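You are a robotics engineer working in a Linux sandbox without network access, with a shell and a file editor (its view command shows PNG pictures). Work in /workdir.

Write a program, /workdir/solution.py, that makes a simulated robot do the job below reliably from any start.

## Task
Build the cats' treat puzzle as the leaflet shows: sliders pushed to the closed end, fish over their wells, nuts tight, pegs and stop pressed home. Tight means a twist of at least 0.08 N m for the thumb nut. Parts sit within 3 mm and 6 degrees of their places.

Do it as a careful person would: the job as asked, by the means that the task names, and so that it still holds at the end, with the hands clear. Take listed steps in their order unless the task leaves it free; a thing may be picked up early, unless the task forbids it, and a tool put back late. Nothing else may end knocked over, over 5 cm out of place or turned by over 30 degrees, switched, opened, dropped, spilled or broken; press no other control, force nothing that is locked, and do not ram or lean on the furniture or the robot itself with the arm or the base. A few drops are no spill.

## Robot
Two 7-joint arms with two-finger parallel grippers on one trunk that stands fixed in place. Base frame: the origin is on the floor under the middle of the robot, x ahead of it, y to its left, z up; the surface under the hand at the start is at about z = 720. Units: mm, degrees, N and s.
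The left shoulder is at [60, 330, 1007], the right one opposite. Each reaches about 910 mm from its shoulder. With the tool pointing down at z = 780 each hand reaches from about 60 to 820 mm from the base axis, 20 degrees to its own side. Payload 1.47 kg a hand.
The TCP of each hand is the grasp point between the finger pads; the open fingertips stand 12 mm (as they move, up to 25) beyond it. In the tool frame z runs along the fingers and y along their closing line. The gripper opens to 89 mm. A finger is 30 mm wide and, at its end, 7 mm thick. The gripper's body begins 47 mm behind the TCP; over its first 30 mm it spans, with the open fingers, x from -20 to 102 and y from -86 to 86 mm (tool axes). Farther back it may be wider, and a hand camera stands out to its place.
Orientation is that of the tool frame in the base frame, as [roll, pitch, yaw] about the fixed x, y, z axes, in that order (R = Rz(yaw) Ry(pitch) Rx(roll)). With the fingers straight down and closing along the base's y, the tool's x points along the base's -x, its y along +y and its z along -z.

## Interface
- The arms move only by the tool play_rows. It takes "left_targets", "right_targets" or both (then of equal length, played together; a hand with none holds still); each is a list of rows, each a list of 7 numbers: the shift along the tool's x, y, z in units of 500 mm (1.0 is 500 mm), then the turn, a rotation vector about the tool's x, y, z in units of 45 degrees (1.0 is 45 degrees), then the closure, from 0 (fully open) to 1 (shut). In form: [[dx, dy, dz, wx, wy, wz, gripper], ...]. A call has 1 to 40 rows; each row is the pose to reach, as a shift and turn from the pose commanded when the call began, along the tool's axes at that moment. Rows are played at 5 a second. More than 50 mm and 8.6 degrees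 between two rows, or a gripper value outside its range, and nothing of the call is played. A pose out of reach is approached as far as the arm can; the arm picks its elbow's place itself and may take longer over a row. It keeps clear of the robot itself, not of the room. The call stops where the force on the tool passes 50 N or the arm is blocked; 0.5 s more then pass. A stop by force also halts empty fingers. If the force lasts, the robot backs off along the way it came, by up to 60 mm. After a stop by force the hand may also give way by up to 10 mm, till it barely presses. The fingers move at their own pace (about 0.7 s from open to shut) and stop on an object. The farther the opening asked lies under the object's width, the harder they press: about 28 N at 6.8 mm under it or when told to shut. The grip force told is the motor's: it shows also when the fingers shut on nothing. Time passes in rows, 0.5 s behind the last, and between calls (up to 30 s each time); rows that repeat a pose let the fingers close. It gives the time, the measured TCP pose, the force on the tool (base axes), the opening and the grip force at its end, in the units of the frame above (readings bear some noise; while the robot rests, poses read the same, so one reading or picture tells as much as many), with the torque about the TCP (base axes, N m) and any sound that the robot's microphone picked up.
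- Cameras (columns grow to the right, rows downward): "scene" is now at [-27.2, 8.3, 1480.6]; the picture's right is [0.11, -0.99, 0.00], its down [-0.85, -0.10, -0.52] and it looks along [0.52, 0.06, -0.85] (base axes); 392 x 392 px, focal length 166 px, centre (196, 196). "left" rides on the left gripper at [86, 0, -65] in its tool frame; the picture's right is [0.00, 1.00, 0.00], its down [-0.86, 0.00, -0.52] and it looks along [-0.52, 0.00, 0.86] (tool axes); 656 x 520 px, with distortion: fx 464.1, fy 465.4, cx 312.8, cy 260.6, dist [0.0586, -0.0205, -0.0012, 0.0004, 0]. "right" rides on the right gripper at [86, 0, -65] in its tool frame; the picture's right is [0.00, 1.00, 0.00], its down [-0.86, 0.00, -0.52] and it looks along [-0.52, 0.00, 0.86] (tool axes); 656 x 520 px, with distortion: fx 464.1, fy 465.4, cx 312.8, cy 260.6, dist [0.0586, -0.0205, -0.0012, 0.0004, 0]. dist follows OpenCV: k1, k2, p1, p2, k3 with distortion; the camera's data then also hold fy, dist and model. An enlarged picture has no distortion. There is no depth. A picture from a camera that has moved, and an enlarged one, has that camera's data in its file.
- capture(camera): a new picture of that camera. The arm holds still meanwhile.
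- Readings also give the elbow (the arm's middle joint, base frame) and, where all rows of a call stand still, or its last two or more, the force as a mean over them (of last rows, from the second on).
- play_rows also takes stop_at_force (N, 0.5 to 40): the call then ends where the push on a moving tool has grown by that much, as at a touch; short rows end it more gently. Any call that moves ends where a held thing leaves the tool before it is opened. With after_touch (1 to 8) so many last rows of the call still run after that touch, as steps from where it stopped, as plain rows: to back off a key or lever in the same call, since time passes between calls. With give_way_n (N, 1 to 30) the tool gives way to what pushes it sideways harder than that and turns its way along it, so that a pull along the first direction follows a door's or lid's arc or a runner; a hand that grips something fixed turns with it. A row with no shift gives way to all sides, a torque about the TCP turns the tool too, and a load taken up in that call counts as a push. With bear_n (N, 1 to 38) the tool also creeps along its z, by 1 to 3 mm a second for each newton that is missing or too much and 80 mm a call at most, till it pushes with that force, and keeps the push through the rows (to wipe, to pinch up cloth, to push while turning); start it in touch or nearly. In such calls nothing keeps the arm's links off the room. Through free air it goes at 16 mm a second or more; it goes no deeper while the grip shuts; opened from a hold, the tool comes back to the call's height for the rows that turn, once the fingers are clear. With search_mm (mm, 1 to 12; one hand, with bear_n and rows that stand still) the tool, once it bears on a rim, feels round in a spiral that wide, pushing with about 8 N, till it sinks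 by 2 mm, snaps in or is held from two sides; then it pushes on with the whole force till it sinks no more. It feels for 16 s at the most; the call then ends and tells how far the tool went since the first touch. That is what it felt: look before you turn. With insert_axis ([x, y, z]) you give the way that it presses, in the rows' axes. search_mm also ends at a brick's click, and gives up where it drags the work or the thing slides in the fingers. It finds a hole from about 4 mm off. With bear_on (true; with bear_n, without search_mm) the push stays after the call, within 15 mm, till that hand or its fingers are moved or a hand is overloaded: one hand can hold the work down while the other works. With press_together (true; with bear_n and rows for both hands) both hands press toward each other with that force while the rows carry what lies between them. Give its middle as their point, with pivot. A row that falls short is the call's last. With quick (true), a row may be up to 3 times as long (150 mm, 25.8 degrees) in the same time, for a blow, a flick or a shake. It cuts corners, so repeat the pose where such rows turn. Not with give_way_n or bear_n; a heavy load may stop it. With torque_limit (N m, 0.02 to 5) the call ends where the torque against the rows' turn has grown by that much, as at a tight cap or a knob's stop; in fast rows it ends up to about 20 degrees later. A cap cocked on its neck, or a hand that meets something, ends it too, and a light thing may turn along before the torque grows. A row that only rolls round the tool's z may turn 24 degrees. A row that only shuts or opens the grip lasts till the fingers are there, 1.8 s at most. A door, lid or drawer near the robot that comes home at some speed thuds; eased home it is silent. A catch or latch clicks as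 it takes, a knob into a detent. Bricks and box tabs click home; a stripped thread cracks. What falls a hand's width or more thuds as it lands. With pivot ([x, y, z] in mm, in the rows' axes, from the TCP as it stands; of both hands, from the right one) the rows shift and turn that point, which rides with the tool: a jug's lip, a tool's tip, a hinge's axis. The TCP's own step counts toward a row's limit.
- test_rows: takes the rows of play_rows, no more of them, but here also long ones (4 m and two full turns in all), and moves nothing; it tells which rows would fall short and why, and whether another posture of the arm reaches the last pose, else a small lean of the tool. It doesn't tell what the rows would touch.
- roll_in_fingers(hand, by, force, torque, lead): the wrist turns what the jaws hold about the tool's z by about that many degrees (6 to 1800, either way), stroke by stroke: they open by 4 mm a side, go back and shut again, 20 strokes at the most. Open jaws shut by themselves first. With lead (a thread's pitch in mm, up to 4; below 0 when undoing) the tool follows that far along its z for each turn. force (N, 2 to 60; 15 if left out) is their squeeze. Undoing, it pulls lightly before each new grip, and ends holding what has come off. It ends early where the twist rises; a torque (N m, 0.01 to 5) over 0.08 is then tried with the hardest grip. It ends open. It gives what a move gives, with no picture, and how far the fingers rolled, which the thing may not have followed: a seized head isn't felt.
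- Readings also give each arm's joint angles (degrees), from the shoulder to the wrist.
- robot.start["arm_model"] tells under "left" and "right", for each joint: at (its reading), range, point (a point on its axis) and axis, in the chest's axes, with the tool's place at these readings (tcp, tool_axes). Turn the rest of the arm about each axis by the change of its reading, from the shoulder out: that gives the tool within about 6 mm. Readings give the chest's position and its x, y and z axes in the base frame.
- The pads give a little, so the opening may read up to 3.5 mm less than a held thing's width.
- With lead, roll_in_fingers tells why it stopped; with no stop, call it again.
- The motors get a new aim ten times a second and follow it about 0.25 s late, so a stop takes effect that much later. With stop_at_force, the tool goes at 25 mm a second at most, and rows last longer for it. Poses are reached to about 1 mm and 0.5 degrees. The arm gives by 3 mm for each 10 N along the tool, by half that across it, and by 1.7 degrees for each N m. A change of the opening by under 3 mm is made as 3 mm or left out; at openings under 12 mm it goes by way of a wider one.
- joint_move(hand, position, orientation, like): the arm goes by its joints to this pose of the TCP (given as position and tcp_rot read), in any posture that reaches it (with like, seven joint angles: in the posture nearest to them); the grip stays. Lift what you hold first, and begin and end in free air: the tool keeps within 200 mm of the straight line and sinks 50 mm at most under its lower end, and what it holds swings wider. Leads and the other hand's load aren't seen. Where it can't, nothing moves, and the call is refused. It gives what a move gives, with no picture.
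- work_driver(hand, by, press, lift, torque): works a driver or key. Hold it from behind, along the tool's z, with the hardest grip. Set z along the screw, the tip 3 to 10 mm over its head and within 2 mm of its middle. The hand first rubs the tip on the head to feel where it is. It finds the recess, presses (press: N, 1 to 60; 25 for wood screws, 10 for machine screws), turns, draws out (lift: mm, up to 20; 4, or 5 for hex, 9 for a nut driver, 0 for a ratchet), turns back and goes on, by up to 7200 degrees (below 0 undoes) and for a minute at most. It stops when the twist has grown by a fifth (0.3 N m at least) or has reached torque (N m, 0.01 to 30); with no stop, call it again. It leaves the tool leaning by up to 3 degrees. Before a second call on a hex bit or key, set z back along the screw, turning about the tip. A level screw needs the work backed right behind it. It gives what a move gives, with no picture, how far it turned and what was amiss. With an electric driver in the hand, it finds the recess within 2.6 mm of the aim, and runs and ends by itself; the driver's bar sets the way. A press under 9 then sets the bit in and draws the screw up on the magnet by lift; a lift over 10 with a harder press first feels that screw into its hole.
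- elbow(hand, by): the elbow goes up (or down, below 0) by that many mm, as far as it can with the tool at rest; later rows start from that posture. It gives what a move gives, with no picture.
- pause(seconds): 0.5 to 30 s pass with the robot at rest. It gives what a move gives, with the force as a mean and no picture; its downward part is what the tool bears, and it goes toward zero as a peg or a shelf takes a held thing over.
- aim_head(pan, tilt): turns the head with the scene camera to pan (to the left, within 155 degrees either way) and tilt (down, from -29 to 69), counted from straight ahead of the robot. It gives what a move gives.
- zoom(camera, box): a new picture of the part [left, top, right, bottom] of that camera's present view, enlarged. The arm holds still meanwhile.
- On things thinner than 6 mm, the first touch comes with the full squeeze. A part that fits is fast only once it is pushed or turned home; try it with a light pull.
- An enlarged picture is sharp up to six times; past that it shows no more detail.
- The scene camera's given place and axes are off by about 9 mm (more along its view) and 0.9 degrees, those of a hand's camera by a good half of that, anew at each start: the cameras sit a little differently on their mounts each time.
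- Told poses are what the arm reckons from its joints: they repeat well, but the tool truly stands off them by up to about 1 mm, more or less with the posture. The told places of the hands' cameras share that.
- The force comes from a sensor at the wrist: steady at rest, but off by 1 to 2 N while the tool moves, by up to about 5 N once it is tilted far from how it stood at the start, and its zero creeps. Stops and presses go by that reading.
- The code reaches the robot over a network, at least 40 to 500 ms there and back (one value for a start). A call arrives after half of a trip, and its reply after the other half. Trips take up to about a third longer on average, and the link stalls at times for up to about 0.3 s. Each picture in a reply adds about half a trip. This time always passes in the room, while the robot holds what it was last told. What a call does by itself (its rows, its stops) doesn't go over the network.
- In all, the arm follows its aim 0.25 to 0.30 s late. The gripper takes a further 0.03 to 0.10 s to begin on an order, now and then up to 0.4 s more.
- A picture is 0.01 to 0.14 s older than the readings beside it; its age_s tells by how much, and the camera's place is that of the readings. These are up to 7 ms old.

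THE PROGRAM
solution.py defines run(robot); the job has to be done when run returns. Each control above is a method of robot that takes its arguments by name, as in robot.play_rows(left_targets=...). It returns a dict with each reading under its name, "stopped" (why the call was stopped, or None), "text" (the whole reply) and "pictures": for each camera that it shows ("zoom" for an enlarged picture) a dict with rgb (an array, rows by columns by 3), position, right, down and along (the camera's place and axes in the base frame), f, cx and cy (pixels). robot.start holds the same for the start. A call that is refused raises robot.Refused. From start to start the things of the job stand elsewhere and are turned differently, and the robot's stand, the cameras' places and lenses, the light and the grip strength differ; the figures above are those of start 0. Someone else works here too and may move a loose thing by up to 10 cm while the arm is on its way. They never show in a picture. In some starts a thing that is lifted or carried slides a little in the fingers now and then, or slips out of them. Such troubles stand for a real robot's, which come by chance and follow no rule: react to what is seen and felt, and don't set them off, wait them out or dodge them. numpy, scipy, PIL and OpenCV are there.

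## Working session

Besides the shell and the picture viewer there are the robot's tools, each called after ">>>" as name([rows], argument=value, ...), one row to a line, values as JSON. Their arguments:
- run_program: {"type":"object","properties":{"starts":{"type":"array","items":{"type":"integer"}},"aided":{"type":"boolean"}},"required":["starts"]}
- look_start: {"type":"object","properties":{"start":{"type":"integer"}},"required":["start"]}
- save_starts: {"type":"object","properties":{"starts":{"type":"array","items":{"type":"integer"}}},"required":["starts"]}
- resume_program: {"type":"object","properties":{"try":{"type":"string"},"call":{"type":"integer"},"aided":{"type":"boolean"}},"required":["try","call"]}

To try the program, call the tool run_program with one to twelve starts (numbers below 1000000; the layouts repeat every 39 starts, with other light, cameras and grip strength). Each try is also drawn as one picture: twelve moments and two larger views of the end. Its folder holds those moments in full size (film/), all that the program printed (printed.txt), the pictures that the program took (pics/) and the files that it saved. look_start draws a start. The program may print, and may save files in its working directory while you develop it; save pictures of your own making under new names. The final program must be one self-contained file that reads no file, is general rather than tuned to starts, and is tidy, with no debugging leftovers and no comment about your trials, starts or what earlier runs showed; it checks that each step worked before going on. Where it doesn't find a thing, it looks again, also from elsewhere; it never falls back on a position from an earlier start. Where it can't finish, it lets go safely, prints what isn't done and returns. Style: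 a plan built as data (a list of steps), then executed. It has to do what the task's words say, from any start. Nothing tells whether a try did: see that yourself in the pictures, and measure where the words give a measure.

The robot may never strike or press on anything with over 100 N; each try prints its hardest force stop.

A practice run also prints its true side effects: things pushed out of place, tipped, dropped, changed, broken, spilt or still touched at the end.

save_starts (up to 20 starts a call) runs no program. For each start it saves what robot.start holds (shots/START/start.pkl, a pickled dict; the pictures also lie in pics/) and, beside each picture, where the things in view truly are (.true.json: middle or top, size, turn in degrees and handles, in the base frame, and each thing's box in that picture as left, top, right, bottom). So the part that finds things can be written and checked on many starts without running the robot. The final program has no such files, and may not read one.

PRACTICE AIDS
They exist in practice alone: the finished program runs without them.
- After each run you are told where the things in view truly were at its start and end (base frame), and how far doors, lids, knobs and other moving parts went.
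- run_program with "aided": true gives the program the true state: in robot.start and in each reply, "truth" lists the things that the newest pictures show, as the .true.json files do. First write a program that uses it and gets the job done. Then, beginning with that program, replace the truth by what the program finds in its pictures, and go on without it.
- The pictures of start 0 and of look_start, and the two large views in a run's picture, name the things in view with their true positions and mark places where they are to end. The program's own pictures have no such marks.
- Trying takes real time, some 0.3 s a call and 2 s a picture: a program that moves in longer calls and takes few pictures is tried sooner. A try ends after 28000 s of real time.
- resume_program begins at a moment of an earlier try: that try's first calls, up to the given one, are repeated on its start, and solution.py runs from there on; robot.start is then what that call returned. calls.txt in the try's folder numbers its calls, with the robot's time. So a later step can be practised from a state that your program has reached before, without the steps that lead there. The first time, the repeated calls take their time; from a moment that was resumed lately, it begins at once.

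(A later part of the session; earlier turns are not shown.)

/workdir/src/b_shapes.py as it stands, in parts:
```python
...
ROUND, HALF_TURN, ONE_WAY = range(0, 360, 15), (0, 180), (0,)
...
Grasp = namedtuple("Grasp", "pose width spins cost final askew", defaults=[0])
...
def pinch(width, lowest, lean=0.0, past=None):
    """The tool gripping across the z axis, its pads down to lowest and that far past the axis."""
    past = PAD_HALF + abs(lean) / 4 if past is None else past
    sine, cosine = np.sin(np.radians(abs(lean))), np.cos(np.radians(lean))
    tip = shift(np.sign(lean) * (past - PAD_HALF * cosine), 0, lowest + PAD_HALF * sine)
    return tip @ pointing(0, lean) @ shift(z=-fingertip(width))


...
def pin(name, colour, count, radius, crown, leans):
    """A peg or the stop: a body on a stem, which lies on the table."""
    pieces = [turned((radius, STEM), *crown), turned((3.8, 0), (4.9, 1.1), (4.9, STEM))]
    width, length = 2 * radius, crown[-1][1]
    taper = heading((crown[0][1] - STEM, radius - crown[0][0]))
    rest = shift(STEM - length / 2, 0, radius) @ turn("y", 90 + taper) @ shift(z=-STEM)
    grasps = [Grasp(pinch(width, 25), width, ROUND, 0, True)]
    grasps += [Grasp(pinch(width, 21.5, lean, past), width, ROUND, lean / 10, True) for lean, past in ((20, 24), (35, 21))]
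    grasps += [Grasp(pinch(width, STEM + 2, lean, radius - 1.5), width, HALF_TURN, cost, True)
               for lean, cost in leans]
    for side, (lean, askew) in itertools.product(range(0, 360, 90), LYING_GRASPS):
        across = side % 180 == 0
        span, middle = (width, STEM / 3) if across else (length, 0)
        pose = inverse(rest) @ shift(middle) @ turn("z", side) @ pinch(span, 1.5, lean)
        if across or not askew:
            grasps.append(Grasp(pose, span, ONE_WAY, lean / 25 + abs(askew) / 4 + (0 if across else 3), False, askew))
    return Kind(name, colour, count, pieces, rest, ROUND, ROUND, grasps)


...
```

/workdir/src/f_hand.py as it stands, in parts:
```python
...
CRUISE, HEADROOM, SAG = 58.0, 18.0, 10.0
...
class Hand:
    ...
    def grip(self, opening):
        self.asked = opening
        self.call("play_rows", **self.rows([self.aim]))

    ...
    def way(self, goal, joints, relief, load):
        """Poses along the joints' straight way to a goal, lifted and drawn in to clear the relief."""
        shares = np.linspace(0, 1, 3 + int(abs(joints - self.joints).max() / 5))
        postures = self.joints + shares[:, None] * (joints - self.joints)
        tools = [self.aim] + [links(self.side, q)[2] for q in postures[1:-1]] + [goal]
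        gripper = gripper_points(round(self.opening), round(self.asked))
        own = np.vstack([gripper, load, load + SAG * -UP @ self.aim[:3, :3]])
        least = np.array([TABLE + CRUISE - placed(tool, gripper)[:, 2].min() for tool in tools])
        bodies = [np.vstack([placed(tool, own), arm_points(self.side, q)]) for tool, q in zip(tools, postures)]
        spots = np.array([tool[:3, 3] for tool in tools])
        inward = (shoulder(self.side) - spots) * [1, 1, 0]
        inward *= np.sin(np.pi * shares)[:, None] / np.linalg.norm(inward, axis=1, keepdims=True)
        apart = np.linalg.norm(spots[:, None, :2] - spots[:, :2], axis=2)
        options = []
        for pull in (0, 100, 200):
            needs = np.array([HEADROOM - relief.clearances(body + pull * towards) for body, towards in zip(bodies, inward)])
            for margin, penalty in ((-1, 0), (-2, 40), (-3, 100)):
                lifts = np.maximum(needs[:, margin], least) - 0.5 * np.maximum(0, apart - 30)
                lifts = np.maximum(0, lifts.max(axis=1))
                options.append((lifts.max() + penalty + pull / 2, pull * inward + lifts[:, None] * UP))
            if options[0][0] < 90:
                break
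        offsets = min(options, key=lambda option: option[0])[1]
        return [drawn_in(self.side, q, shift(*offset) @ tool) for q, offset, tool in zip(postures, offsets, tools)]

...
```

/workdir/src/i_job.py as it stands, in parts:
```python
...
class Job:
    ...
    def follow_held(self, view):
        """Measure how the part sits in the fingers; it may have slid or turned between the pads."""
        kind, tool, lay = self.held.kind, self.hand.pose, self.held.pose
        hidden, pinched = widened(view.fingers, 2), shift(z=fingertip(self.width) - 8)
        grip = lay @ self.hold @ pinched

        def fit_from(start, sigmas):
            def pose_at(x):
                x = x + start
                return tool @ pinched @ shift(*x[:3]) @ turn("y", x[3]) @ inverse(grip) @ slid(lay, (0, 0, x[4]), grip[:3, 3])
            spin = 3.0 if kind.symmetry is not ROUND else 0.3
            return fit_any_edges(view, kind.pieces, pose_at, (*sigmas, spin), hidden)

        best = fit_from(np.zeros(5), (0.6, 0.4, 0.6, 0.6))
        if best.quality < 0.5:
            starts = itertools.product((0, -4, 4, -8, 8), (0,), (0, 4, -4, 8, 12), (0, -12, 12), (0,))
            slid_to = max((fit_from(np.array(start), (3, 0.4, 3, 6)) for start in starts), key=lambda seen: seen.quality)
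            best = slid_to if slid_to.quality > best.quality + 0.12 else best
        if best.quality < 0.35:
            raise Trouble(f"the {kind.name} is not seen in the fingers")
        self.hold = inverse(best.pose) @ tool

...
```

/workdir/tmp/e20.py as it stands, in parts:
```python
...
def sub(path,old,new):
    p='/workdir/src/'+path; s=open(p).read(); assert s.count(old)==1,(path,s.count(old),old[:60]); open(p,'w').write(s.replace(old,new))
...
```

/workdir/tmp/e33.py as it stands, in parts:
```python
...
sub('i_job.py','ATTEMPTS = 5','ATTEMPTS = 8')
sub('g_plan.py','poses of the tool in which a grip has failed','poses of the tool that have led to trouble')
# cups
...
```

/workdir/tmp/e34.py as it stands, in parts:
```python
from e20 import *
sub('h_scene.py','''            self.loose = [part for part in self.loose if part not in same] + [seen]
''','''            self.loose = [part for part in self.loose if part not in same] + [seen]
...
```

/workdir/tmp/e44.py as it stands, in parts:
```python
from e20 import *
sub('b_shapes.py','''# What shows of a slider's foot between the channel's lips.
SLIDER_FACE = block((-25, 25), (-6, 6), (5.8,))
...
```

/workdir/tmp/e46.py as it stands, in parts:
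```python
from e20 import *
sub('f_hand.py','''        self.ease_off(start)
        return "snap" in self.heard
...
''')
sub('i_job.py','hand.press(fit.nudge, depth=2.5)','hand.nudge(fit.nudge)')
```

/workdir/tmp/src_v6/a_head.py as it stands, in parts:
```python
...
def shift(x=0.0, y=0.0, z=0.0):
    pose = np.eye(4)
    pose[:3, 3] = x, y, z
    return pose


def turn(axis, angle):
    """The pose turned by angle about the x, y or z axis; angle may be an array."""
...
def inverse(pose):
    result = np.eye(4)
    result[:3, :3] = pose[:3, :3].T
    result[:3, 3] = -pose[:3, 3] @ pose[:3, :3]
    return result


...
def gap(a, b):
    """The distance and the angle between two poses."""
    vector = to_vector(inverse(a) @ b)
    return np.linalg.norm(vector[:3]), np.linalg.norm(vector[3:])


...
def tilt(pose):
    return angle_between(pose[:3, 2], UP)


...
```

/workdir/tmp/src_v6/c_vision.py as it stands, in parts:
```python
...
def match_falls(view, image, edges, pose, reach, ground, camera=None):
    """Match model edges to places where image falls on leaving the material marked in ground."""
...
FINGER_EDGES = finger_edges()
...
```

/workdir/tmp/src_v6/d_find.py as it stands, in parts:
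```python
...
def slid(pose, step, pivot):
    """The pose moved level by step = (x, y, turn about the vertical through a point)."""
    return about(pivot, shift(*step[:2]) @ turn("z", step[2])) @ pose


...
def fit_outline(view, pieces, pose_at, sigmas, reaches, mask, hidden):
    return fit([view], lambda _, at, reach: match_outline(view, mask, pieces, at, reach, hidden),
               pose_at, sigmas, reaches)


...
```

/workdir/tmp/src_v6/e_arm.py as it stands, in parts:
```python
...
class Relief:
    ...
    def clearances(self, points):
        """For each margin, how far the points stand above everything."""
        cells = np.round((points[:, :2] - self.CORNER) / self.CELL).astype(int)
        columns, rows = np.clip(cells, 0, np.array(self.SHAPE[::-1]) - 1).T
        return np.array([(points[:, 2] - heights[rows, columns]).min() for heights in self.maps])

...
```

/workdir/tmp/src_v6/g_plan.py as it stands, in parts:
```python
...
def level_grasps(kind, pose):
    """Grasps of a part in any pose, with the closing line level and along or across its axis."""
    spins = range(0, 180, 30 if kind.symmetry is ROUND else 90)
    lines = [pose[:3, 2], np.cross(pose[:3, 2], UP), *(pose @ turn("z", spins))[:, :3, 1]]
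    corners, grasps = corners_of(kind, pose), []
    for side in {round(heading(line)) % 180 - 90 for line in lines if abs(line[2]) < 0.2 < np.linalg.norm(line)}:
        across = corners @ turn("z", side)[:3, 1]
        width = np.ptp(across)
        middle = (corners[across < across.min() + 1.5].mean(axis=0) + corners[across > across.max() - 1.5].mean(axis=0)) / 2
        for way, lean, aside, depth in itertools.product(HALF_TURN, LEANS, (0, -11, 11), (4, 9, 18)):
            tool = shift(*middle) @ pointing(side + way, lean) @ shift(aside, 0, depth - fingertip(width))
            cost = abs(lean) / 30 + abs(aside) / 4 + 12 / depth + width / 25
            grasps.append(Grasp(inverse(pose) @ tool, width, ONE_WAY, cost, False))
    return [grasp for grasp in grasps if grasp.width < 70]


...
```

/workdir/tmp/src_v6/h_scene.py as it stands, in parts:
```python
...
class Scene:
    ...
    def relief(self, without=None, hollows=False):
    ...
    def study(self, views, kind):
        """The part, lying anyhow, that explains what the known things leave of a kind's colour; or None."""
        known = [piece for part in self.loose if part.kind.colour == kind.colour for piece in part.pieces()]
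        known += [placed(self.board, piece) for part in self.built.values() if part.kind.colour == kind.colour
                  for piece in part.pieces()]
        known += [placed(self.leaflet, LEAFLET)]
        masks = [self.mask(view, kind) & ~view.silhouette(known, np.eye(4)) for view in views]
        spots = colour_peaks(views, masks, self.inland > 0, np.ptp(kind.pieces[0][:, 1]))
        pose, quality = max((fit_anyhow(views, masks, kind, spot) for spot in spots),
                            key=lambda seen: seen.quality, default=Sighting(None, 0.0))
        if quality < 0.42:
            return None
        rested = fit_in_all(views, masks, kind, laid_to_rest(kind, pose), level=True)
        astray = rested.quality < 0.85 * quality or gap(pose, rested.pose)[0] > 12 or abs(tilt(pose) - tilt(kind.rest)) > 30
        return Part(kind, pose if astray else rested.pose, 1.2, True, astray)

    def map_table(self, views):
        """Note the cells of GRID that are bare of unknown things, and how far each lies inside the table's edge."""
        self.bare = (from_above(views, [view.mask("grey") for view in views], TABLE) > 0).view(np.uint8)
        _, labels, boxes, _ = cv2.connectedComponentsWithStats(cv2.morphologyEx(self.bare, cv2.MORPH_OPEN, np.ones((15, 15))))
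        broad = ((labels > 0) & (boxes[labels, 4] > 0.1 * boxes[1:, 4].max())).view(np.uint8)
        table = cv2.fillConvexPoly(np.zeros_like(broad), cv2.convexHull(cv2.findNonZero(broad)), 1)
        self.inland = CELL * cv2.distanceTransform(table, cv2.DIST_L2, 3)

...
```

```bash
cd /workdir && cat src/d_find.py; cat dev/hooks.py
```

```text
# ---------------------------------------------------------------- finding things

AREA = np.array([[170.0, -680.0], [1130.0, 680.0]])
CELL, BORDER = 4.0, 240.0
Sighting = namedtuple("Sighting", "pose quality")


def grid(low, high):
    xs, ys = (np.arange(a, b, CELL) for a, b in zip(low, high))
    return np.stack(np.meshgrid(xs, ys, [0.0], indexing="ij"), axis=-1)[:, :, 0]


GRID = grid(AREA[0] - BORDER, AREA[1] + BORDER)


def in_area(point):
    return bool(np.all((AREA[0] < point[:2]) & (point[:2] < AREA[1])))


def centre_of(kind, pose):
    corners = corners_of(kind)
    return placed(pose, (corners.min(axis=0) + corners.max(axis=0)) / 2)


def slid(pose, step, pivot):
    """The pose moved level by step = (x, y, turn about the vertical through a point)."""
    return about(pivot, shift(*step[:2]) @ turn("z", step[2])) @ pose


def twisted(kind, pose, angle):
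    """The pose of a part after a turn about the vertical through its middle."""
    return slid(pose, (0, 0, angle), centre_of(kind, pose)) if angle else pose


def from_above(views, masks, z):
    """For each cell of GRID on the level z: 1 where the masks show, -1 where not, 0 if unseen."""
    votes, seen = np.zeros((2,) + GRID.shape[:2], np.float32)
    for view, mask in zip(views, masks):
        pixels = view.project(GRID + z * UP)
        clear = view.inside(pixels) & (view.sample(view.fingers.view(np.uint8), pixels) < 0.5)
        votes += clear * (2 * view.sample(mask.view(np.uint8), pixels) - 1)
        seen += clear
    return votes / np.maximum(seen, 1)


def search_flat(votes, pattern, yaws):
    """Where a pattern best fits a map from above, and how well (up to 1)."""
    patch = grid((-BORDER, -BORDER), (BORDER + 1, BORDER + 1))
    best = Sighting(None, -np.inf)
    for yaw in yaws:
        template = pattern(*np.moveaxis(placed(turn("z", -yaw), patch), -1, 0)[:2]).astype(np.float32)
        scores = cv2.matchTemplate(votes, template / abs(template).sum(), cv2.TM_CCORR)
        i, j = np.unravel_index(scores.argmax(), scores.shape)
        if scores[i, j] > best.quality:
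            best = Sighting(shift(*GRID[i, j, :2] + BORDER, TABLE) @ turn("z", yaw), scores[i, j])
    return best


def board_pattern(x, y):
    outside = np.maximum(abs(x) - BOARD_HALF[0], abs(y) - BOARD_HALF[1])
    return np.select([outside < -20, outside < 0, outside < 24], [0.3, 1.0, -1.0])


def leaflet_pattern(x, y):
    outside = np.maximum(-x, abs(y) - LEAFLET_HALF)
    return np.select([x > 32, outside < 0, outside < 32], [0.0, 1.0, -1.0])


def search_board(view):
    """The board's rough pose; the coloured recesses and the dark lips tell which way round."""
    wood = view.mask("wood") | view.mask("orange")
    pose, quality = search_flat(from_above([view], [wood], TABLE + BOARD_TOP), board_pattern, range(0, 180, 4))

    def marks(candidate):
        spots = [(name.split()[0], ring(8, FLOOR, *centre)) for name, centre in RECESSES.items()]
        spots += [("brown", block(range(-130, 80, 10), (CHANNEL_Y - 17, CHANNEL_Y + 17), (BOARD_TOP,)))]
        return sum(view.sample(view.mask(colour).view(np.uint8), view.project(placed(candidate, points))).mean()
                   for colour, points in spots)

    return Sighting(max([pose, pose @ turn("z", 180.0)], key=marks), quality)


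def search_leaflet(views):
    paper = [view.bright() for view in views]
    return search_flat(from_above(views, paper, TABLE), leaflet_pattern, range(-36, 37, 3))


def fit(views, match, pose_at, sigmas, reaches):
    """Adjust the unknowns of pose_at till the edges fit; the quality is the share of them that do."""
    def residuals(at):
        return np.concatenate([misfit(view, found, pose_at(at)) for view, found in zip(views, matches)])

    x = np.zeros(len(sigmas))
    for reach in reaches:
        matches = [match(view, pose_at(x), reach) for view in views]
        x = solve(residuals, x, sigmas, reach / 3)
    return Sighting(pose_at(x), (abs(residuals(x)) < 1.5).sum() / (sum(found.tried for found in matches) + 8))


def fit_edges(view, model, pose, hidden, pivot, sigmas, reaches):
    """Refine the pose of the board or the rack, most exactly near a point."""
    return fit([view], lambda _, at, reach: match_edges(view, model, at, reach, hidden),
               lambda x: slid(pose, x, pivot), sigmas, reaches)


def calibrate(views, tools, board):
    """How a hand's camera truly sits, and the board, from views of it with the fingers open."""
    mount = from_vector(np.mean([to_vector(inverse(tool) @ view.told) for tool, view in zip(tools, views)], axis=0))
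    darkness = -np.max([view.rgb.max(axis=2) for view in views], axis=0)
    sigmas = np.r_[50, 50, 50, 5, 5, 5, 1, 1, 1, np.tile([0.5, 0.5, 0.5, 0.03, 0.03, 0.03], len(views))]

    def unpack(x):
        correction = from_vector(x[3:9])
        cameras = [view.told @ correction @ from_vector(wobble) for view, wobble in zip(views, x[9:].reshape(-1, 6))]
        return slid(board, x[:3], board[:3, 3]), cameras, correction

    def residuals(x):
        pose, cameras, correction = unpack(x)
        return np.concatenate([misfit(view, found, pose, camera) for view, found, camera in zip(views, edges, cameras)]
                              + [misfit(views[0], fingers, np.eye(4), mount @ correction)])

    x = np.zeros(len(sigmas))
    poses = [fit_edges(view, BOARD_EDGES, board, view.fingers, board[:3, 3], (30, 30, 5), (30, 20, 12, 6)).pose
             for view in views]
    cameras, correction = [view.told for view in views], np.eye(4)
    for reach in (8, 8, 4, 2, 2):
        edges = [match_edges(view, BOARD_EDGES, pose, reach, view.fingers, camera)
                 for view, pose, camera in zip(views, poses, cameras)]
        fingers = match_falls(views[0], darkness, FINGER_EDGES, np.eye(4), 3 * reach, darkness > -70, mount @ correction)
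        x = solve(residuals, x, sigmas, reach / 4, rounds=5)
        pose, cameras, correction = unpack(x)
        poses = [pose] * len(views)
    quality = (abs(residuals(x)) < 1).sum() / (sum(found.tried for found in edges) + fingers.tried + 8)
    return correction, Sighting(pose, quality)


def overlap(view, pieces, pose, mask, hidden):
    """The share of a part that is in sight, and the share of that which has its colour."""
    pixels = np.vstack([view.project(placed(pose, piece)) for piece in pieces])
    body = view.silhouette(pieces, pose)
    shown = body & ~hidden
    return view.inside(pixels, 0).mean() * shown.sum() / (body.sum() + 1), (shown & mask).sum() / (shown.sum() + 1)


def fit_outline(view, pieces, pose_at, sigmas, reaches, mask, hidden):
    return fit([view], lambda _, at, reach: match_outline(view, mask, pieces, at, reach, hidden),
               pose_at, sigmas, reaches)


def fit_any_edges(view, pieces, pose_at, sigmas, hidden):
    """Fit without regard to colour, which fails in the shade and in light thrown back by the wood."""
    pose = fit_outline(view, pieces, pose_at, sigmas, (10, 6, 3), None, hidden).pose
    matches = match_outline(view, None, pieces, pose, 8, hidden)
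    return Sighting(pose, (abs(misfit(view, matches, pose)) < 1.5).sum() / (matches.tried + 8))


def fit_part(view, kind, pose, mask, hidden, reaches=(6, 3, 2)):
    """Refine the pose of a part at rest."""
    turns = kind.symmetry is not ROUND or not is_upright(pose)
    start, pivot = pose, centre_of(kind, pose)
    pose, quality = fit_outline(view, kind.pieces, lambda x: slid(start, x, pivot), (10, 10, 10 if turns else 0.01),
                                reaches, mask, hidden)
    shown, coloured = overlap(view, kind.pieces, pose, mask, hidden)
    return Sighting(pose, quality * coloured ** 2 * min(1.0, shown / 0.7) ** 2)


def either_way(view, kind, seen, mask, hidden):
    """A pin that is seen end on looks alike both ways round; such a sighting counts for less."""
    turned_round = fit_part(view, kind, twisted(kind, seen.pose, 180), mask, hidden, (12, 6, 3, 2))
    worse, better = sorted([seen, turned_round], key=lambda sighting: sighting.quality)
    return Sighting(better.pose, better.quality * np.interp(better.quality - worse.quality, (0.08, 0.2), (0.5, 1)))


def on_the_table(view, kind, pose):
    """Whether the table shows around a part, and not the floor."""
    centre = centre_of(kind, pose)
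    radius = np.linalg.norm(corners_of(kind, pose) - centre, axis=1).max()
    pixels = view.project(ring(radius + 12, TABLE, *centre[:2]))
    pixels = pixels[view.inside(pixels) & (view.sample(view.value, pixels) > 0.24)]
    return len(pixels) > 0 and (view.sample(view.saturation, pixels) < 0.1).mean() > 0.3


def best_templates(view, kind, rests, score, corner, scale):
    """The rests, each moved to where its silhouette collects most of score, the best first."""
    found = []
    for rest in rests:
        outlines = [view.project(placed(rest, piece)) for piece in kind.pieces]
        low, high = np.vstack(outlines).min(axis=0), np.vstack(outlines).max(axis=0)
        template = np.zeros(np.minimum(np.ceil((high - low) * scale).astype(int)[::-1] + 1, score.shape), np.uint8)
        for outline in outlines:
            hull = cv2.convexHull(np.round((outline - low) * scale * 16).astype(np.int32))
            cv2.fillConvexPoly(template, hull, 1, shift=4)
        _, total, _, at = cv2.minMaxLoc(cv2.matchTemplate(score, template.astype(np.float32), cv2.TM_CCORR))
        centre = centre_of(kind, rest)
        moved = view.project(centre) + corner + (np.array(at) + 0.5) / scale - 0.5 - low
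        found.append((total, shift(*view.on_level(moved, centre[2])[0] - centre) @ rest))
    return [pose for _, pose in sorted(found, key=lambda item: -item[0])]


def find_parts(view, kind, mask):
    """Sightings of the parts of a kind that rest on the table and show in a mask."""
    hidden = view.fingers
    count, labels, boxes, middles = cv2.connectedComponentsWithStats(mask.view(np.uint8))
    middle = centre_of(kind, kind.rest)
    sightings = []
    for label in np.flatnonzero(boxes[1:, 4] > 60) + 1:
        spot = view.on_level(middles[label], TABLE + middle[2])[0]
        if not in_area(spot) or angle_between(view.pose[:3, 3] - spot, UP) > 65:
            continue
        rests = [shift(*spot) @ turn("z", yaw) @ shift(*-middle) @ kind.rest for yaw in kind.yaws]
        area = view.silhouette(kind.pieces, rests[0]).sum()
        blob = labels == label
        size = int(1.5 * np.sqrt(area))
        left, top, width, height = boxes[label, :4]
        while 0.4 * area < blob.sum() < 8 * area:
            score = np.pad(np.where(blob, 1, np.where(hidden, 0, -1)).astype(np.float32), size)
            score = score[top:top + height + 2 * size, left:left + width + 2 * size]
            scale = min(1.0, 50 / size)
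            score = cv2.resize(score, None, fx=scale, fy=scale, interpolation=cv2.INTER_AREA)
            guesses = best_templates(view, kind, rests, score, np.array([left, top]) - size, scale)
            best = max((fit_part(view, kind, pose, mask, hidden) for pose in guesses[:3]), key=lambda s: s.quality)
            if best.quality < 0.35:
                break
            sightings.append(best if is_upright(kind.rest) else either_way(view, kind, best, mask, hidden))
            blob &= ~view.silhouette(kind.pieces, best.pose)
    return [seen for seen in sightings if on_the_table(view, kind, seen.pose)]


# ---------------------------------------------------------------- finding a part that lies anyhow

def colour_peaks(views, masks, region, size):
    """The spots over a region of GRID in which most views show a patch of the masks, the best first."""
    levels = TABLE + np.arange(8.0, 70.0, 10.0)
    votes = region * np.array([cv2.GaussianBlur(sum(from_above([view], [mask], z) for view, mask in zip(views, masks)),
                                                (0, 0), size / 5 / CELL) for z in levels])
    peaks = []
    while votes.max() > 0.1 and len(peaks) < 3:
        level, i, j = np.unravel_index(votes.argmax(), votes.shape)
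        peaks.append(GRID[i, j] + levels[level] * UP)
        votes[:, np.linalg.norm(GRID - GRID[i, j], axis=2) < size] = 0
    return peaks


def coverage(views, masks, kind, pose):
    """The pixels of a part's silhouettes that lie in the masks, less half of those that do not."""
    total = 0.0
    for view, mask in zip(views, masks):
        body = view.silhouette(kind.pieces, pose) & ~view.fingers
        total += 1.5 * np.count_nonzero(body & mask) - 0.5 * np.count_nonzero(body)
    return total


def fit_in_all(views, masks, kind, pose, level=False):
    """Refine a pose in all its six freedoms, or only in the three that keep it level."""
    pivot, mask_of = centre_of(kind, pose), dict(zip(views, masks))

    def match(view, at, reach):
        return match_outline(view, mask_of[view], kind.pieces, at, reach, view.fingers)

    def pose_at(x):
        return slid(pose, x, pivot) if level else about(pivot, from_vector(x)) @ pose

    seen = fit(views, match, pose_at, (10, 10, 20) if level else (10, 10, 10, 20, 20, 20), (14, 10, 6, 4, 2))
    shown, coloured = np.transpose([overlap(view, kind.pieces, seen.pose, mask, view.fingers)
                                    for view, mask in zip(views, masks)])
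    return Sighting(seen.pose, seen.quality * (shown @ coloured) / max(shown.sum(), 0.8))


def mark_shows(views, kind, pose):
    """From -1 to 1: how well the mark shows in the views that face it."""
    if kind.mark is None:
        return 0.0
    centre = placed(pose, kind.mark.mean(axis=0))
    facing = [view for view in views
              if angle_between(view.pose[:3, 3] - centre, centre - centre_of(kind, pose)) < 75]
    room = corners_of(kind)[:, 1].max() - kind.mark[:, 1].max()
    fits = [fit_outline(view, [kind.mark], lambda x: pose @ shift(*x), [room / 3] * 3, (room, room, 3), None, view.fingers)
            for view in facing]
    return 2 * np.mean([seen.quality for seen in fits]) - 1 if fits else 0.0


def fit_anyhow(views, masks, kind, spot):
    """The pose that best explains the masks around a spot."""
    spins = {ROUND: ONE_WAY, HALF_TURN: range(0, 180, 45), ONE_WAY: range(0, 360, 45)}[kind.symmetry]
    middle = shift(*-kind.pieces[0].mean(axis=0))
    seeds = [shift(*spot) @ turn("z", side) @ turn("y", tipped) @ turn("z", spin - side) @ middle
             for tipped in (0, 30, 60, 90, 120, 150, 180) for side in (range(0, 360, 30) if tipped % 180 else (0,))
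             for spin in spins]
    seeds.sort(key=lambda pose: -coverage(views, masks, kind, pose))
    fitted = [fit_in_all(views, masks, kind, pose) for pose in seeds[:16]]
    best = max(fitted, key=lambda seen: seen.quality).pose
    widest = max(kind.pieces, key=lambda piece: piece[:, 1].max())
    upside_down = best @ about(widest[:, 2].mean() * UP, turn("x", 180.0))
    fitted.append(fit_in_all(views, masks, kind, upside_down))

    def merit(seen):
        return seen.quality + 0.15 * mark_shows(views, kind, seen.pose) + 0.02 * seen.pose[2, 2]

    return max((seen for seen in fitted if corners_of(kind, seen.pose)[:, 2].min() > TABLE - 6), key=merit,
               default=Sighting(None, 0.0))


def laid_to_rest(kind, pose):
    """The nearest pose in which a part rests on the table as it usually does."""
    rest = turn("z", heading(pose[:3, :3] @ kind.rest[0, :3])) @ kind.rest
    return shift(*(centre_of(kind, pose) - centre_of(kind, rest))[:2], TABLE) @ rest




# ======================= development hooks
import time, pickle, sys, traceback, builtins
np.set_printoptions(suppress=True, linewidth=200, precision=1)
_LOG = open('log.txt', 'w'); _PICS = []; _T0 = time.time(); _ST = dict(t=0, n=0, pic=0)
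def log(*a):
    builtins.print(*a, file=_LOG); _LOG.flush()
def print(*a):
    log('>>', *a)
    if not str(a[0]).startswith('  '): builtins.print(*a)
class _Proxy:
    def __init__(s, r): s._r = r; s.start = r.start; s.Refused = r.Refused
    def __getattr__(s, k):
        f = getattr(s._r, k)
        def g(**a):
            _ST['n'] += 1
            try: r = f(**a)
            except s.Refused as e:
                log(f"   #{_ST['n']} {k} REFUSED {e}"); raise
            side = a.get('hand') or a.get('camera') or ('left' if 'left_targets' in a else 'right')
            opts = {o: np.round(v, 2).tolist() for o, v in a.items() if o not in ('left_targets', 'right_targets', 'hand', 'camera', 'position', 'orientation', 'like')}
            rows = a.get(side + '_targets', [])
            if 'time' in r and side + '_position' in r:
                _ST['t'] = r['time']
                extra = {x: r[x] for x in r if x not in s.start and x != 'truth' and 'allow a turn' not in x and 'mean force' not in x and 'stopped in' not in x}
                if 'truth' in r: _ST['truth'] = r['truth']
                log(f"   #{_ST['n']} t{r['time']:.0f} {k[:4]} {side[0]} n{len(rows)} {opts or ''} p{r[side+'_position']} f{r[side+'_wrist_force']} w{r[side+'_gripper_width']} q{np.round(r[side+'_joint angles']).astype(int).tolist()} {_pin(np.array(r[side+'_position']))} {r['stopped'] or ''} {extra or ''}")
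            elif k == 'test_rows':
                if any('short' in x for x in r): log(f"   #{_ST['n']} test", r['text'][:300])
            elif k == 'capture':
                _ST['last'] = r['pictures'][a['camera']]; _ST['truth'] = r.get('truth'); log(f"   #{_ST['n']} capture {side}")
            return r
        return g
def _wrap(cls, name, after):
    f = getattr(cls, name)
    def g(self, *a, **k):
        r = f(self, *a, **k); after(self, r, *a); return r
    setattr(cls, name, g)
def _looked(h, v):
    j = _ST['job']; v.n = _ST['n']
    pickle.dump(dict(pic=_ST['last'], cor=h.correction, gains=h.gains, tool=h.pose, opening=h.opening, side=h.side, held=j.held and j.held.kind.name, hold=j.hold, lay=j.held and j.held.pose, truth=_ST.get('truth'), width=j.width,
        board=j.scene.board, leaflet=j.scene.leaflet, built=[(p.kind.name, p.pose) for p in j.scene.built.values()], loose=[(p.kind.name, p.pose, p.quality) for p in j.scene.loose], bare=np.packbits(j.scene.bare) if j.scene.bare is not None else None, caller=[f.name for f in traceback.extract_stack()[-6:-2]]), open(f"v{_ST['n']:04d}.pkl", 'wb'))
_wrap(Hand, 'look', _looked)
_wrap(Job, 'choose', lambda j, r, *a: log(' choose', r[0].kind.name, r[0].centre(), 'q%.2f' % r[0].quality, r[1].side, r[1].target, 'cost %.1f' % r[1].cost, 'lean %.0f' % angle_between(r[1].hold[:3, 2], -UP), 'goal', r[1].goal[:3, 3], 'tilt %.0f>%.0f' % (tilt(r[0].pose), tilt(r[1].goal)), 'w%.0f' % r[1].grasp.width))
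_wrap(Job, 'survey', lambda j, r: log(' survey', j.scene.board[:3, 3], heading(j.scene.board[:, 0]), 'leaflet', j.scene.leaflet[:3, 3], [to_vector(h.correction) for h in j.hands.values()], {k.name: j.scene.missing(k) for k in KINDS.values() if j.scene.missing(k)}))
_fa, _fe, _fp = fit_any_edges, fit_edges, fit_part
def fit_any_edges(view, pieces, pose_at, sigmas, hidden):
    r = _fa(view, pieces, pose_at, sigmas, hidden)
    _ST['any'] = r.quality
    if sigmas[0] < 1: _ST['firm'] = r.quality
    _ST['best'] = r.quality if sigmas[0] < 1 else max(_ST.get('best', 0), r.quality)
    return r
def fit_part(view, kind, pose, *a):
    r = _fp(view, kind, pose, *a)
    if sys._getframe(1).f_code.co_name == 'take': log('  seen q%.2f' % r.quality, centre_of(kind, r.pose) - centre_of(kind, pose), 'turn %.1f' % gap(r.pose, pose)[1])
    return r
_fh = Job.follow_held
def _follow_held(j, v):
    old = j.hold
    try: _fh(j, v)
    finally:
        c = centre_of(j.held.kind, j.held_pose()); t = [np.array(x['centre']) - c for x in (_ST.get('truth') or []) if 'centre' in x and np.linalg.norm(np.array(x['centre']) - c) < 20]
        log('  held q%.2f/%.2f' % (_ST['firm'], _ST['best']), to_vector(old @ inverse(j.hold)), 'true-est', *t)
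Job.follow_held = _follow_held
def fit_edges(view, model, pose, hidden, about, *a):
    r = _fe(view, model, pose, hidden, about, *a)
    log('  edges', model.colour, 'q%.2f' % r.quality, placed(r.pose @ inverse(pose), about) - about, 'yaw %.2f' % wrap(heading(r.pose[:, 0]) - heading(pose[:, 0])))
    return r
_attempt = attempt
def attempt(job, words, action):
    log(f"== {words} t={_ST['t']:.0f} real={time.time()-_T0:.0f}"); _ST['words'] = words
    return _attempt(job, words, action)
_wrap(Job, 'insert', lambda j, r, goal, *a: log('  inserted', r, 'above %.1f' % j.above(goal), 'off', (j.held_pose() - goal)[:2, 3]))
_wrap(Job, 'sighting', lambda j, r, *a: log('  sighting', None if r is None else to_vector(r), 'q%.2f' % _ST['any'], 'shown %.2f col %.2f' % _ST['ov']))
_wrap(Job, 'locate', lambda j, r, step, *a: log('  located', step.words, to_vector(r)))
_wrap(Hand, 'press', lambda h, r, f: log('  pressed', f, h.heard))
def _truth_near(c, name):
    return [(x['centre'], x.get('tilt')) for x in (_ST.get('truth') or []) if name in x['name'] and 'rack' not in x['name'] and np.linalg.norm(np.array(x['centre']) - c) < 40]
_wrap(Scene, 'study', lambda s, r, views, kind: log('  study', kind.name, [v.n for v in views], *(['none'] if r is None else [r.centre(), 'tilt %.0f' % tilt(r.pose), 'astray', r.astray, 'q', _ST['fits'][-4:], 'board', placed(inverse(s.board), r.centre()), 'true', _truth_near(r.centre(), kind.name)])))
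_fia, _fany = fit_in_all, fit_anyhow; _ST['fits'] = []
def fit_in_all(*a, level=False):
    r = _fia(*a, level=level)
    if level: _ST['fits'].append(round(float(r.quality), 2))
    return r
def fit_anyhow(*a):
    r = _fany(*a); _ST['fits'].append(round(float(r.quality), 2)); return r

_ov = overlap
def overlap(*a):
    _ST['ov'] = r = _ov(*a); return r
_feel = Hand.feel
def _feel2(h, goal, *a, **k):
    before = (h.pose - h.aim)[:3, 3]; r = _feel(h, goal, *a, **k)
    log('  feel servo', before, '->', (h.pose - h.aim)[:3, 3]); return r
Hand.feel = _feel2
def _pin(p):
    j = _ST['job']
    if 'pressed' not in _ST.get('words', ''): return ''
    near = [t for t in _ST.get('truth') or [] if ('peg' in t['name'] or 'stop' in t['name']) and np.hypot(*(np.array(t['centre']) - p)[:2]) < 32 and t['centre'][2] > 738]
    return ' '.join(f"T{t['centre']}/{t.get('tilt')}" for t in near)
_init = Job.__init__
def _job_init(self, robot):
    _ST['job'] = self; _init(self, robot)
Job.__init__ = _job_init
_make_plan, _run = make_plan, run
def make_plan(board):
    return [s for s in _make_plan(board) if ONLY(s.words, board)]
def run(robot):
    try: _run(_Proxy(robot))
    except Exception:
        log(traceback.format_exc()); builtins.print(traceback.format_exc()[-700:])
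    builtins.print(f"sim {_ST['t']:.0f} real {time.time()-_T0:.0f}")
```

```bash
cd /workdir && cp -r src tmp/src_v7 && cd tmp && cat > e70.py <<'EOF'
from e20 import sub, between
sub('b_shapes.py', """    grasps += [Grasp(pinch(width, 21.5, lean, past), width, ROUND, lean / 10, True) for lean, past in ((20, 24), (35, 21))]
""", """    grasps += [Grasp(pinch(width, 21.5, lean, past), width, ROUND, lean / 10, True)
               for lean, past in ((20, 24), (35, 21))]
""")
sub('d_find.py', """        fingers = match_falls(views[0], darkness, FINGER_EDGES, np.eye(4), 3 * reach, darkness > -70, mount @ correction)
""", """        fingers = match_falls(views[0], darkness, FINGER_EDGES, np.eye(4), 3 * reach, darkness > -70,
                              mount @ correction)
""")
sub('d_find.py', """    fits = [fit_outline(view, [kind.mark], lambda x: pose @ shift(*x), [room / 3] * 3, (room, room, 3), None, view.fingers)
            for view in facing]
""", """    fits = [fit_outline(view, [kind.mark], lambda x: pose @ shift(*x), [room / 3] * 3, (room, room, 3), None,
                        view.fingers) for view in facing]
""")
sub('f_hand.py', """            needs = np.array([HEADROOM - relief.clearances(body + pull * towards) for body, towards in zip(bodies, inward)])
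""", """            needs = HEADROOM - np.array([relief.clearances(body + pull * way) for body, way in zip(bodies, inward)])
""")
sub('g_plan.py', """        middle = (corners[across < across.min() + 1.5].mean(axis=0) + corners[across > across.max() - 1.5].mean(axis=0)) / 2
""", """        touched = corners[across < across.min() + 1.5], corners[across > across.max() - 1.5]
        middle = np.mean([points.mean(axis=0) for points in touched], axis=0)
""")
sub('h_scene.py', """        astray = rested.quality < 0.85 * quality or gap(pose, rested.pose)[0] > 12 or abs(tilt(pose) - tilt(kind.rest)) > 30
""", """        astray = (rested.quality < 0.85 * quality or gap(pose, rested.pose)[0] > 12
                  or abs(tilt(pose) - tilt(kind.rest)) > 30)
""")
sub('h_scene.py', """        _, labels, boxes, _ = cv2.connectedComponentsWithStats(cv2.morphologyEx(self.bare, cv2.MORPH_OPEN, np.ones((15, 15))))
""", """        patches = cv2.morphologyEx(self.bare, cv2.MORPH_OPEN, np.ones((15, 15)))
        _, labels, boxes, _ = cv2.connectedComponentsWithStats(patches)
""")
sub('i_job.py', """                return tool @ pinched @ shift(*x[:3]) @ turn("y", x[3]) @ inverse(grip) @ slid(lay, (0, 0, x[4]), grip[:3, 3])
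""", """                pads = tool @ pinched @ shift(*x[:3]) @ turn("y", x[3])
                return pads @ inverse(grip) @ slid(lay, (0, 0, x[4]), grip[:3, 3])
""")
sub('i_job.py', """            slid_to = max((fit_from(np.array(start), (3, 0.4, 3, 6)) for start in starts), key=lambda seen: seen.quality)
""", """            fits = [fit_from(np.array(start), (3, 0.4, 3, 6)) for start in starts]
            slid_to = max(fits, key=lambda seen: seen.quality)
""")
EOF
python e70.py && cd .. && awk 'length>120 {print FILENAME":"FNR": "$0}' src/*.py; python dev/build.py && python dev/undef.py; python dev/build.py True; nproc; free -g; df -h /workdir | tail -1
```

```text
2132 lines
undefined {}
unused ['__init__', '_', 'run']
2246 lines
2
               total        used        free      shared  buff/cache   available
Mem:               3           0           3           0           0           3
Swap:              0           0           0
/dev/vda        252G  4.5G   77G   6% /
```

>>> run_program(starts=[53,54,55])

```text
start 53: the program ran to its end; ended at 665 s after 345 calls; force stops 0; side effects: none; picture: runs/024_start53/film.png
truly, at the start (base frame, mm): puzzle board middle [464.0, 101.0, 744.0], turned -90.0 degrees; blue slider middle [279.0, -58.0, 736.0], turned 79.0 degrees; blue slider middle [395.0, -158.0, 736.0], turned -91.0 degrees; blue slider middle [453.0, -119.0, 736.0], turned -92.0 degrees; teal cup middle [424.0, 490.0, 747.0], turned -167.0 degrees; cup lid middle [319.0, 401.0, 733.0], turned -160.0 degrees; yellow cup middle [278.0, 308.0, 741.0], turned 177.0 degrees; cup lid middle [465.0, 327.0, 733.0], turned -74.0 degrees; pink cup middle [296.0, 195.0, 736.0], turned -111.0 degrees; cup lid middle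 [534.0, 413.0, 733.0], turned -90.0 degrees; orange fish middle [309.0, -217.0, 725.0], turned -65.0 degrees; orange fish middle [404.0, -270.0, 725.0], turned -96.0 degrees; green peg middle [650.0, -65.0, 728.0], turned 20.0 degrees; green peg middle [748.0, -85.0, 728.0], turned -147.0 degrees; green peg middle [691.0, -302.0, 728.0], turned 168.0 degrees; green peg middle [569.0, -114.0, 728.0], turned -93.0 degrees
truly, at the end (base frame, mm): puzzle board middle [464.0, 101.0, 744.0], turned -90.0 degrees; blue slider middle [390.0, 121.0, 751.0], turned 90.0 degrees; blue slider middle [390.0, 171.0, 751.0], turned -90.0 degrees; blue slider middle [389.0, 221.0, 751.0], turned -90.0 degrees; teal cup middle [424.0, 490.0, 747.0], turned -167.0 degrees; cup lid middle [319.0, 401.0, 733.0], turned -160.0 degrees; yellow cup middle [278.0, 308.0, 741.0], turned 177.0 degrees; cup lid middle [465.0, 327.0, 733.0], turned -74.0 degrees; pink cup middle [296.0, 195.0, 736.0], turned -111.0 degrees; cup lid middle [534.0, 413.0, 733.0], turned -90.0 degrees; orange fish middle [309.0, -217.0, 725.0], turned -65.0 degrees; orange fish middle [459.0, 209.0, 754.0], turned -90.0 degrees
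fish 1 over its well: the left hand did not arrive: stopped in row 14 (left hand): the held thing left the tool; the commanded pose is now the measured one
fish 2 over its well: no fish is in reach
fish 2 over its well: no fish is in reach
fish 2 over its well: no fish is in reach
fish 2 over its well: no fish is in reach
fish 2 over its well: no fish is in reach
fish 2 over its well: no fish is in reach
fish 2 over its well: no fish is in reach
fish 2 over its well: no fish is in reach
Not done: fish 2 over its well; nut 1 tight; nut 2 tight; peg 1 pressed home; peg 2 pressed home; peg 3 pressed home; peg 4 pressed home; peg 5 pressed home; peg 6 pressed home; teal cup in its recess; yellow cup in its recess; pink cup in its recess; lid on the teal cup; lid on the yellow cup; lid on the pink cup; sliders still at the closed end; lid on the teal cup still; lid on the yellow cup still; lid on the pink cup still
sim 664 real 1689

start 54: the program ran to its end; ended at 1463 s after 638 calls; force stops 0; side effects: none; picture: runs/024_start54/film.png
truly, at the start (base frame, mm): puzzle board middle [441.0, 190.0, 744.0], turned -83.0 degrees; blue slider middle [339.0, -71.0, 736.0], turned -95.0 degrees; blue slider middle [498.0, -30.0, 736.0], turned -90.0 degrees; blue slider middle [424.0, -63.0, 736.0], turned -85.0 degrees; teal cup middle [595.0, 467.0, 747.0], turned -23.0 degrees; cup lid middle [356.0, 411.0, 733.0], turned 57.0 degrees; yellow cup middle [664.0, 313.0, 741.0], turned -115.0 degrees; cup lid middle [482.0, 446.0, 733.0], turned -73.0 degrees; pink cup middle [404.0, 510.0, 736.0], turned 131.0 degrees; cup lid middle [651.0, 389.0, 733.0], turned -15.0 degrees; orange fish middle [360.0, -356.0, 725.0], turned 176.0 degrees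; orange fish middle [451.0, -218.0, 725.0], turned -74.0 degrees; green peg middle [659.0, 96.0, 728.0], turned -48.0 degrees; green peg middle [697.0, -64.0, 728.0], turned 123.0 degrees; green peg middle [558.0, -66.0, 728.0], turned -36.0 degrees; green peg middle [601.0, -119.0, 728.0], turned 17.0 degrees
truly, at the end (base frame, mm): puzzle board middle [440.0, 193.0, 744.0], turned -83.0 degrees; blue slider middle [359.0, 253.0, 751.0], turned -83.0 degrees; blue slider middle [364.0, 203.0, 751.0], turned -83.0 degrees; blue slider middle [353.0, 303.0, 751.0], turned -83.0 degrees; teal cup middle [497.0, 319.0, 762.0], turned -17.0 degrees; cup lid middle [512.0, 181.0, 774.0], turned 19.0 degrees; yellow cup middle [505.0, 250.0, 756.0], turned -108.0 degrees; cup lid middle [497.0, 319.0, 796.0], turned -97.0 degrees; cup lid middle [506.0, 250.0, 784.0], turned -23.0 degrees; orange fish middle [434.0, 203.0, 754.0], turned -84.0 degrees; orange fish middle [424.0, 298.0, 754.0], turned -84.0 degrees; green peg middle [431.0, 58.0, 764.0], turned -114.0 degrees; green peg middle [475.0, 111.0, 765.0], turned -143.0 degrees; green peg middle [480.0, 64.0, 764.0], turned -146.0 degrees; green peg middle [524.0, 116.0, 764.0], turned -144.0 degrees; green peg middle [425.0, 105.0, 764.0], turned -122.0 degrees
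The puzzle is built.
sim 1463 real 5040

start 55: the program ran to its end; ended at 1715 s after 731 calls; force stops 0; side effects: none; picture: runs/024_start55/film.png
truly, at the start (base frame, mm): puzzle board middle [447.0, 27.0, 744.0], turned -102.0 degrees; blue slider middle [370.0, -242.0, 736.0], turned -95.0 degrees; blue slider middle [444.0, -266.0, 736.0], turned -87.0 degrees; blue slider middle [510.0, -233.0, 736.0], turned -82.0 degrees; teal cup middle [640.0, 404.0, 747.0], turned 102.0 degrees; cup lid middle [373.0, 280.0, 733.0], turned -82.0 degrees; yellow cup middle [556.0, 446.0, 741.0], turned 27.0 degrees; cup lid middle [440.0, 316.0, 733.0], turned -92.0 degrees; pink cup middle [456.0, 405.0, 736.0], turned -137.0 degrees; cup lid middle [547.0, 315.0, 733.0], turned -75.0 degrees; orange fish middle [315.0, -333.0, 725.0], turned -83.0 degrees; orange fish middle [434.0, -363.0, 725.0], turned -103.0 degrees; green peg middle [679.0, -212.0, 728.0], turned 29.0 degrees; green peg middle [673.0, -99.0, 728.0], turned -20.0 degrees; green peg middle [617.0, -134.0, 728.0], turned 83.0 degrees; green peg middle [685.0, -308.0, 728.0], turned 135.0 degrees
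truly, at the end (base frame, mm): puzzle board middle [446.0, 29.0, 744.0], turned -101.0 degrees; blue slider middle [396.0, 161.0, 751.0], turned -101.0 degrees; blue slider middle [387.0, 112.0, 751.0], turned -101.0 degrees; blue slider middle [377.0, 63.0, 751.0], turned -101.0 degrees; teal cup middle [539.0, 134.0, 762.0], turned 44.0 degrees; cup lid middle [525.0, 66.0, 784.0], turned -79.0 degrees; yellow cup middle [525.0, 65.0, 756.0], turned -30.0 degrees; cup lid middle [511.0, -6.0, 774.0], turned -89.0 degrees; cup lid middle [540.0, 134.0, 796.0], turned -101.0 degrees; orange fish middle [444.0, 42.0, 754.0], turned -102.0 degrees; orange fish middle [462.0, 135.0, 754.0], turned -103.0 degrees; green peg middle [395.0, -95.0, 764.0], turned -150.0 degrees; green peg middle [405.0, -49.0, 764.0], turned 124.0 degrees; green peg middle [502.0, -69.0, 764.0], turned 153.0 degrees; green peg middle [444.0, -105.0, 765.0], turned -87.0 degrees; green peg middle [454.0, -59.0, 764.0], turned -138.0 degrees
fish 2 over its well: the left hand did not arrive: stopped in row 3 (left hand): the held thing left the tool; the commanded pose is now the measured one
The puzzle is built.
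sim 1715 real 6386
```

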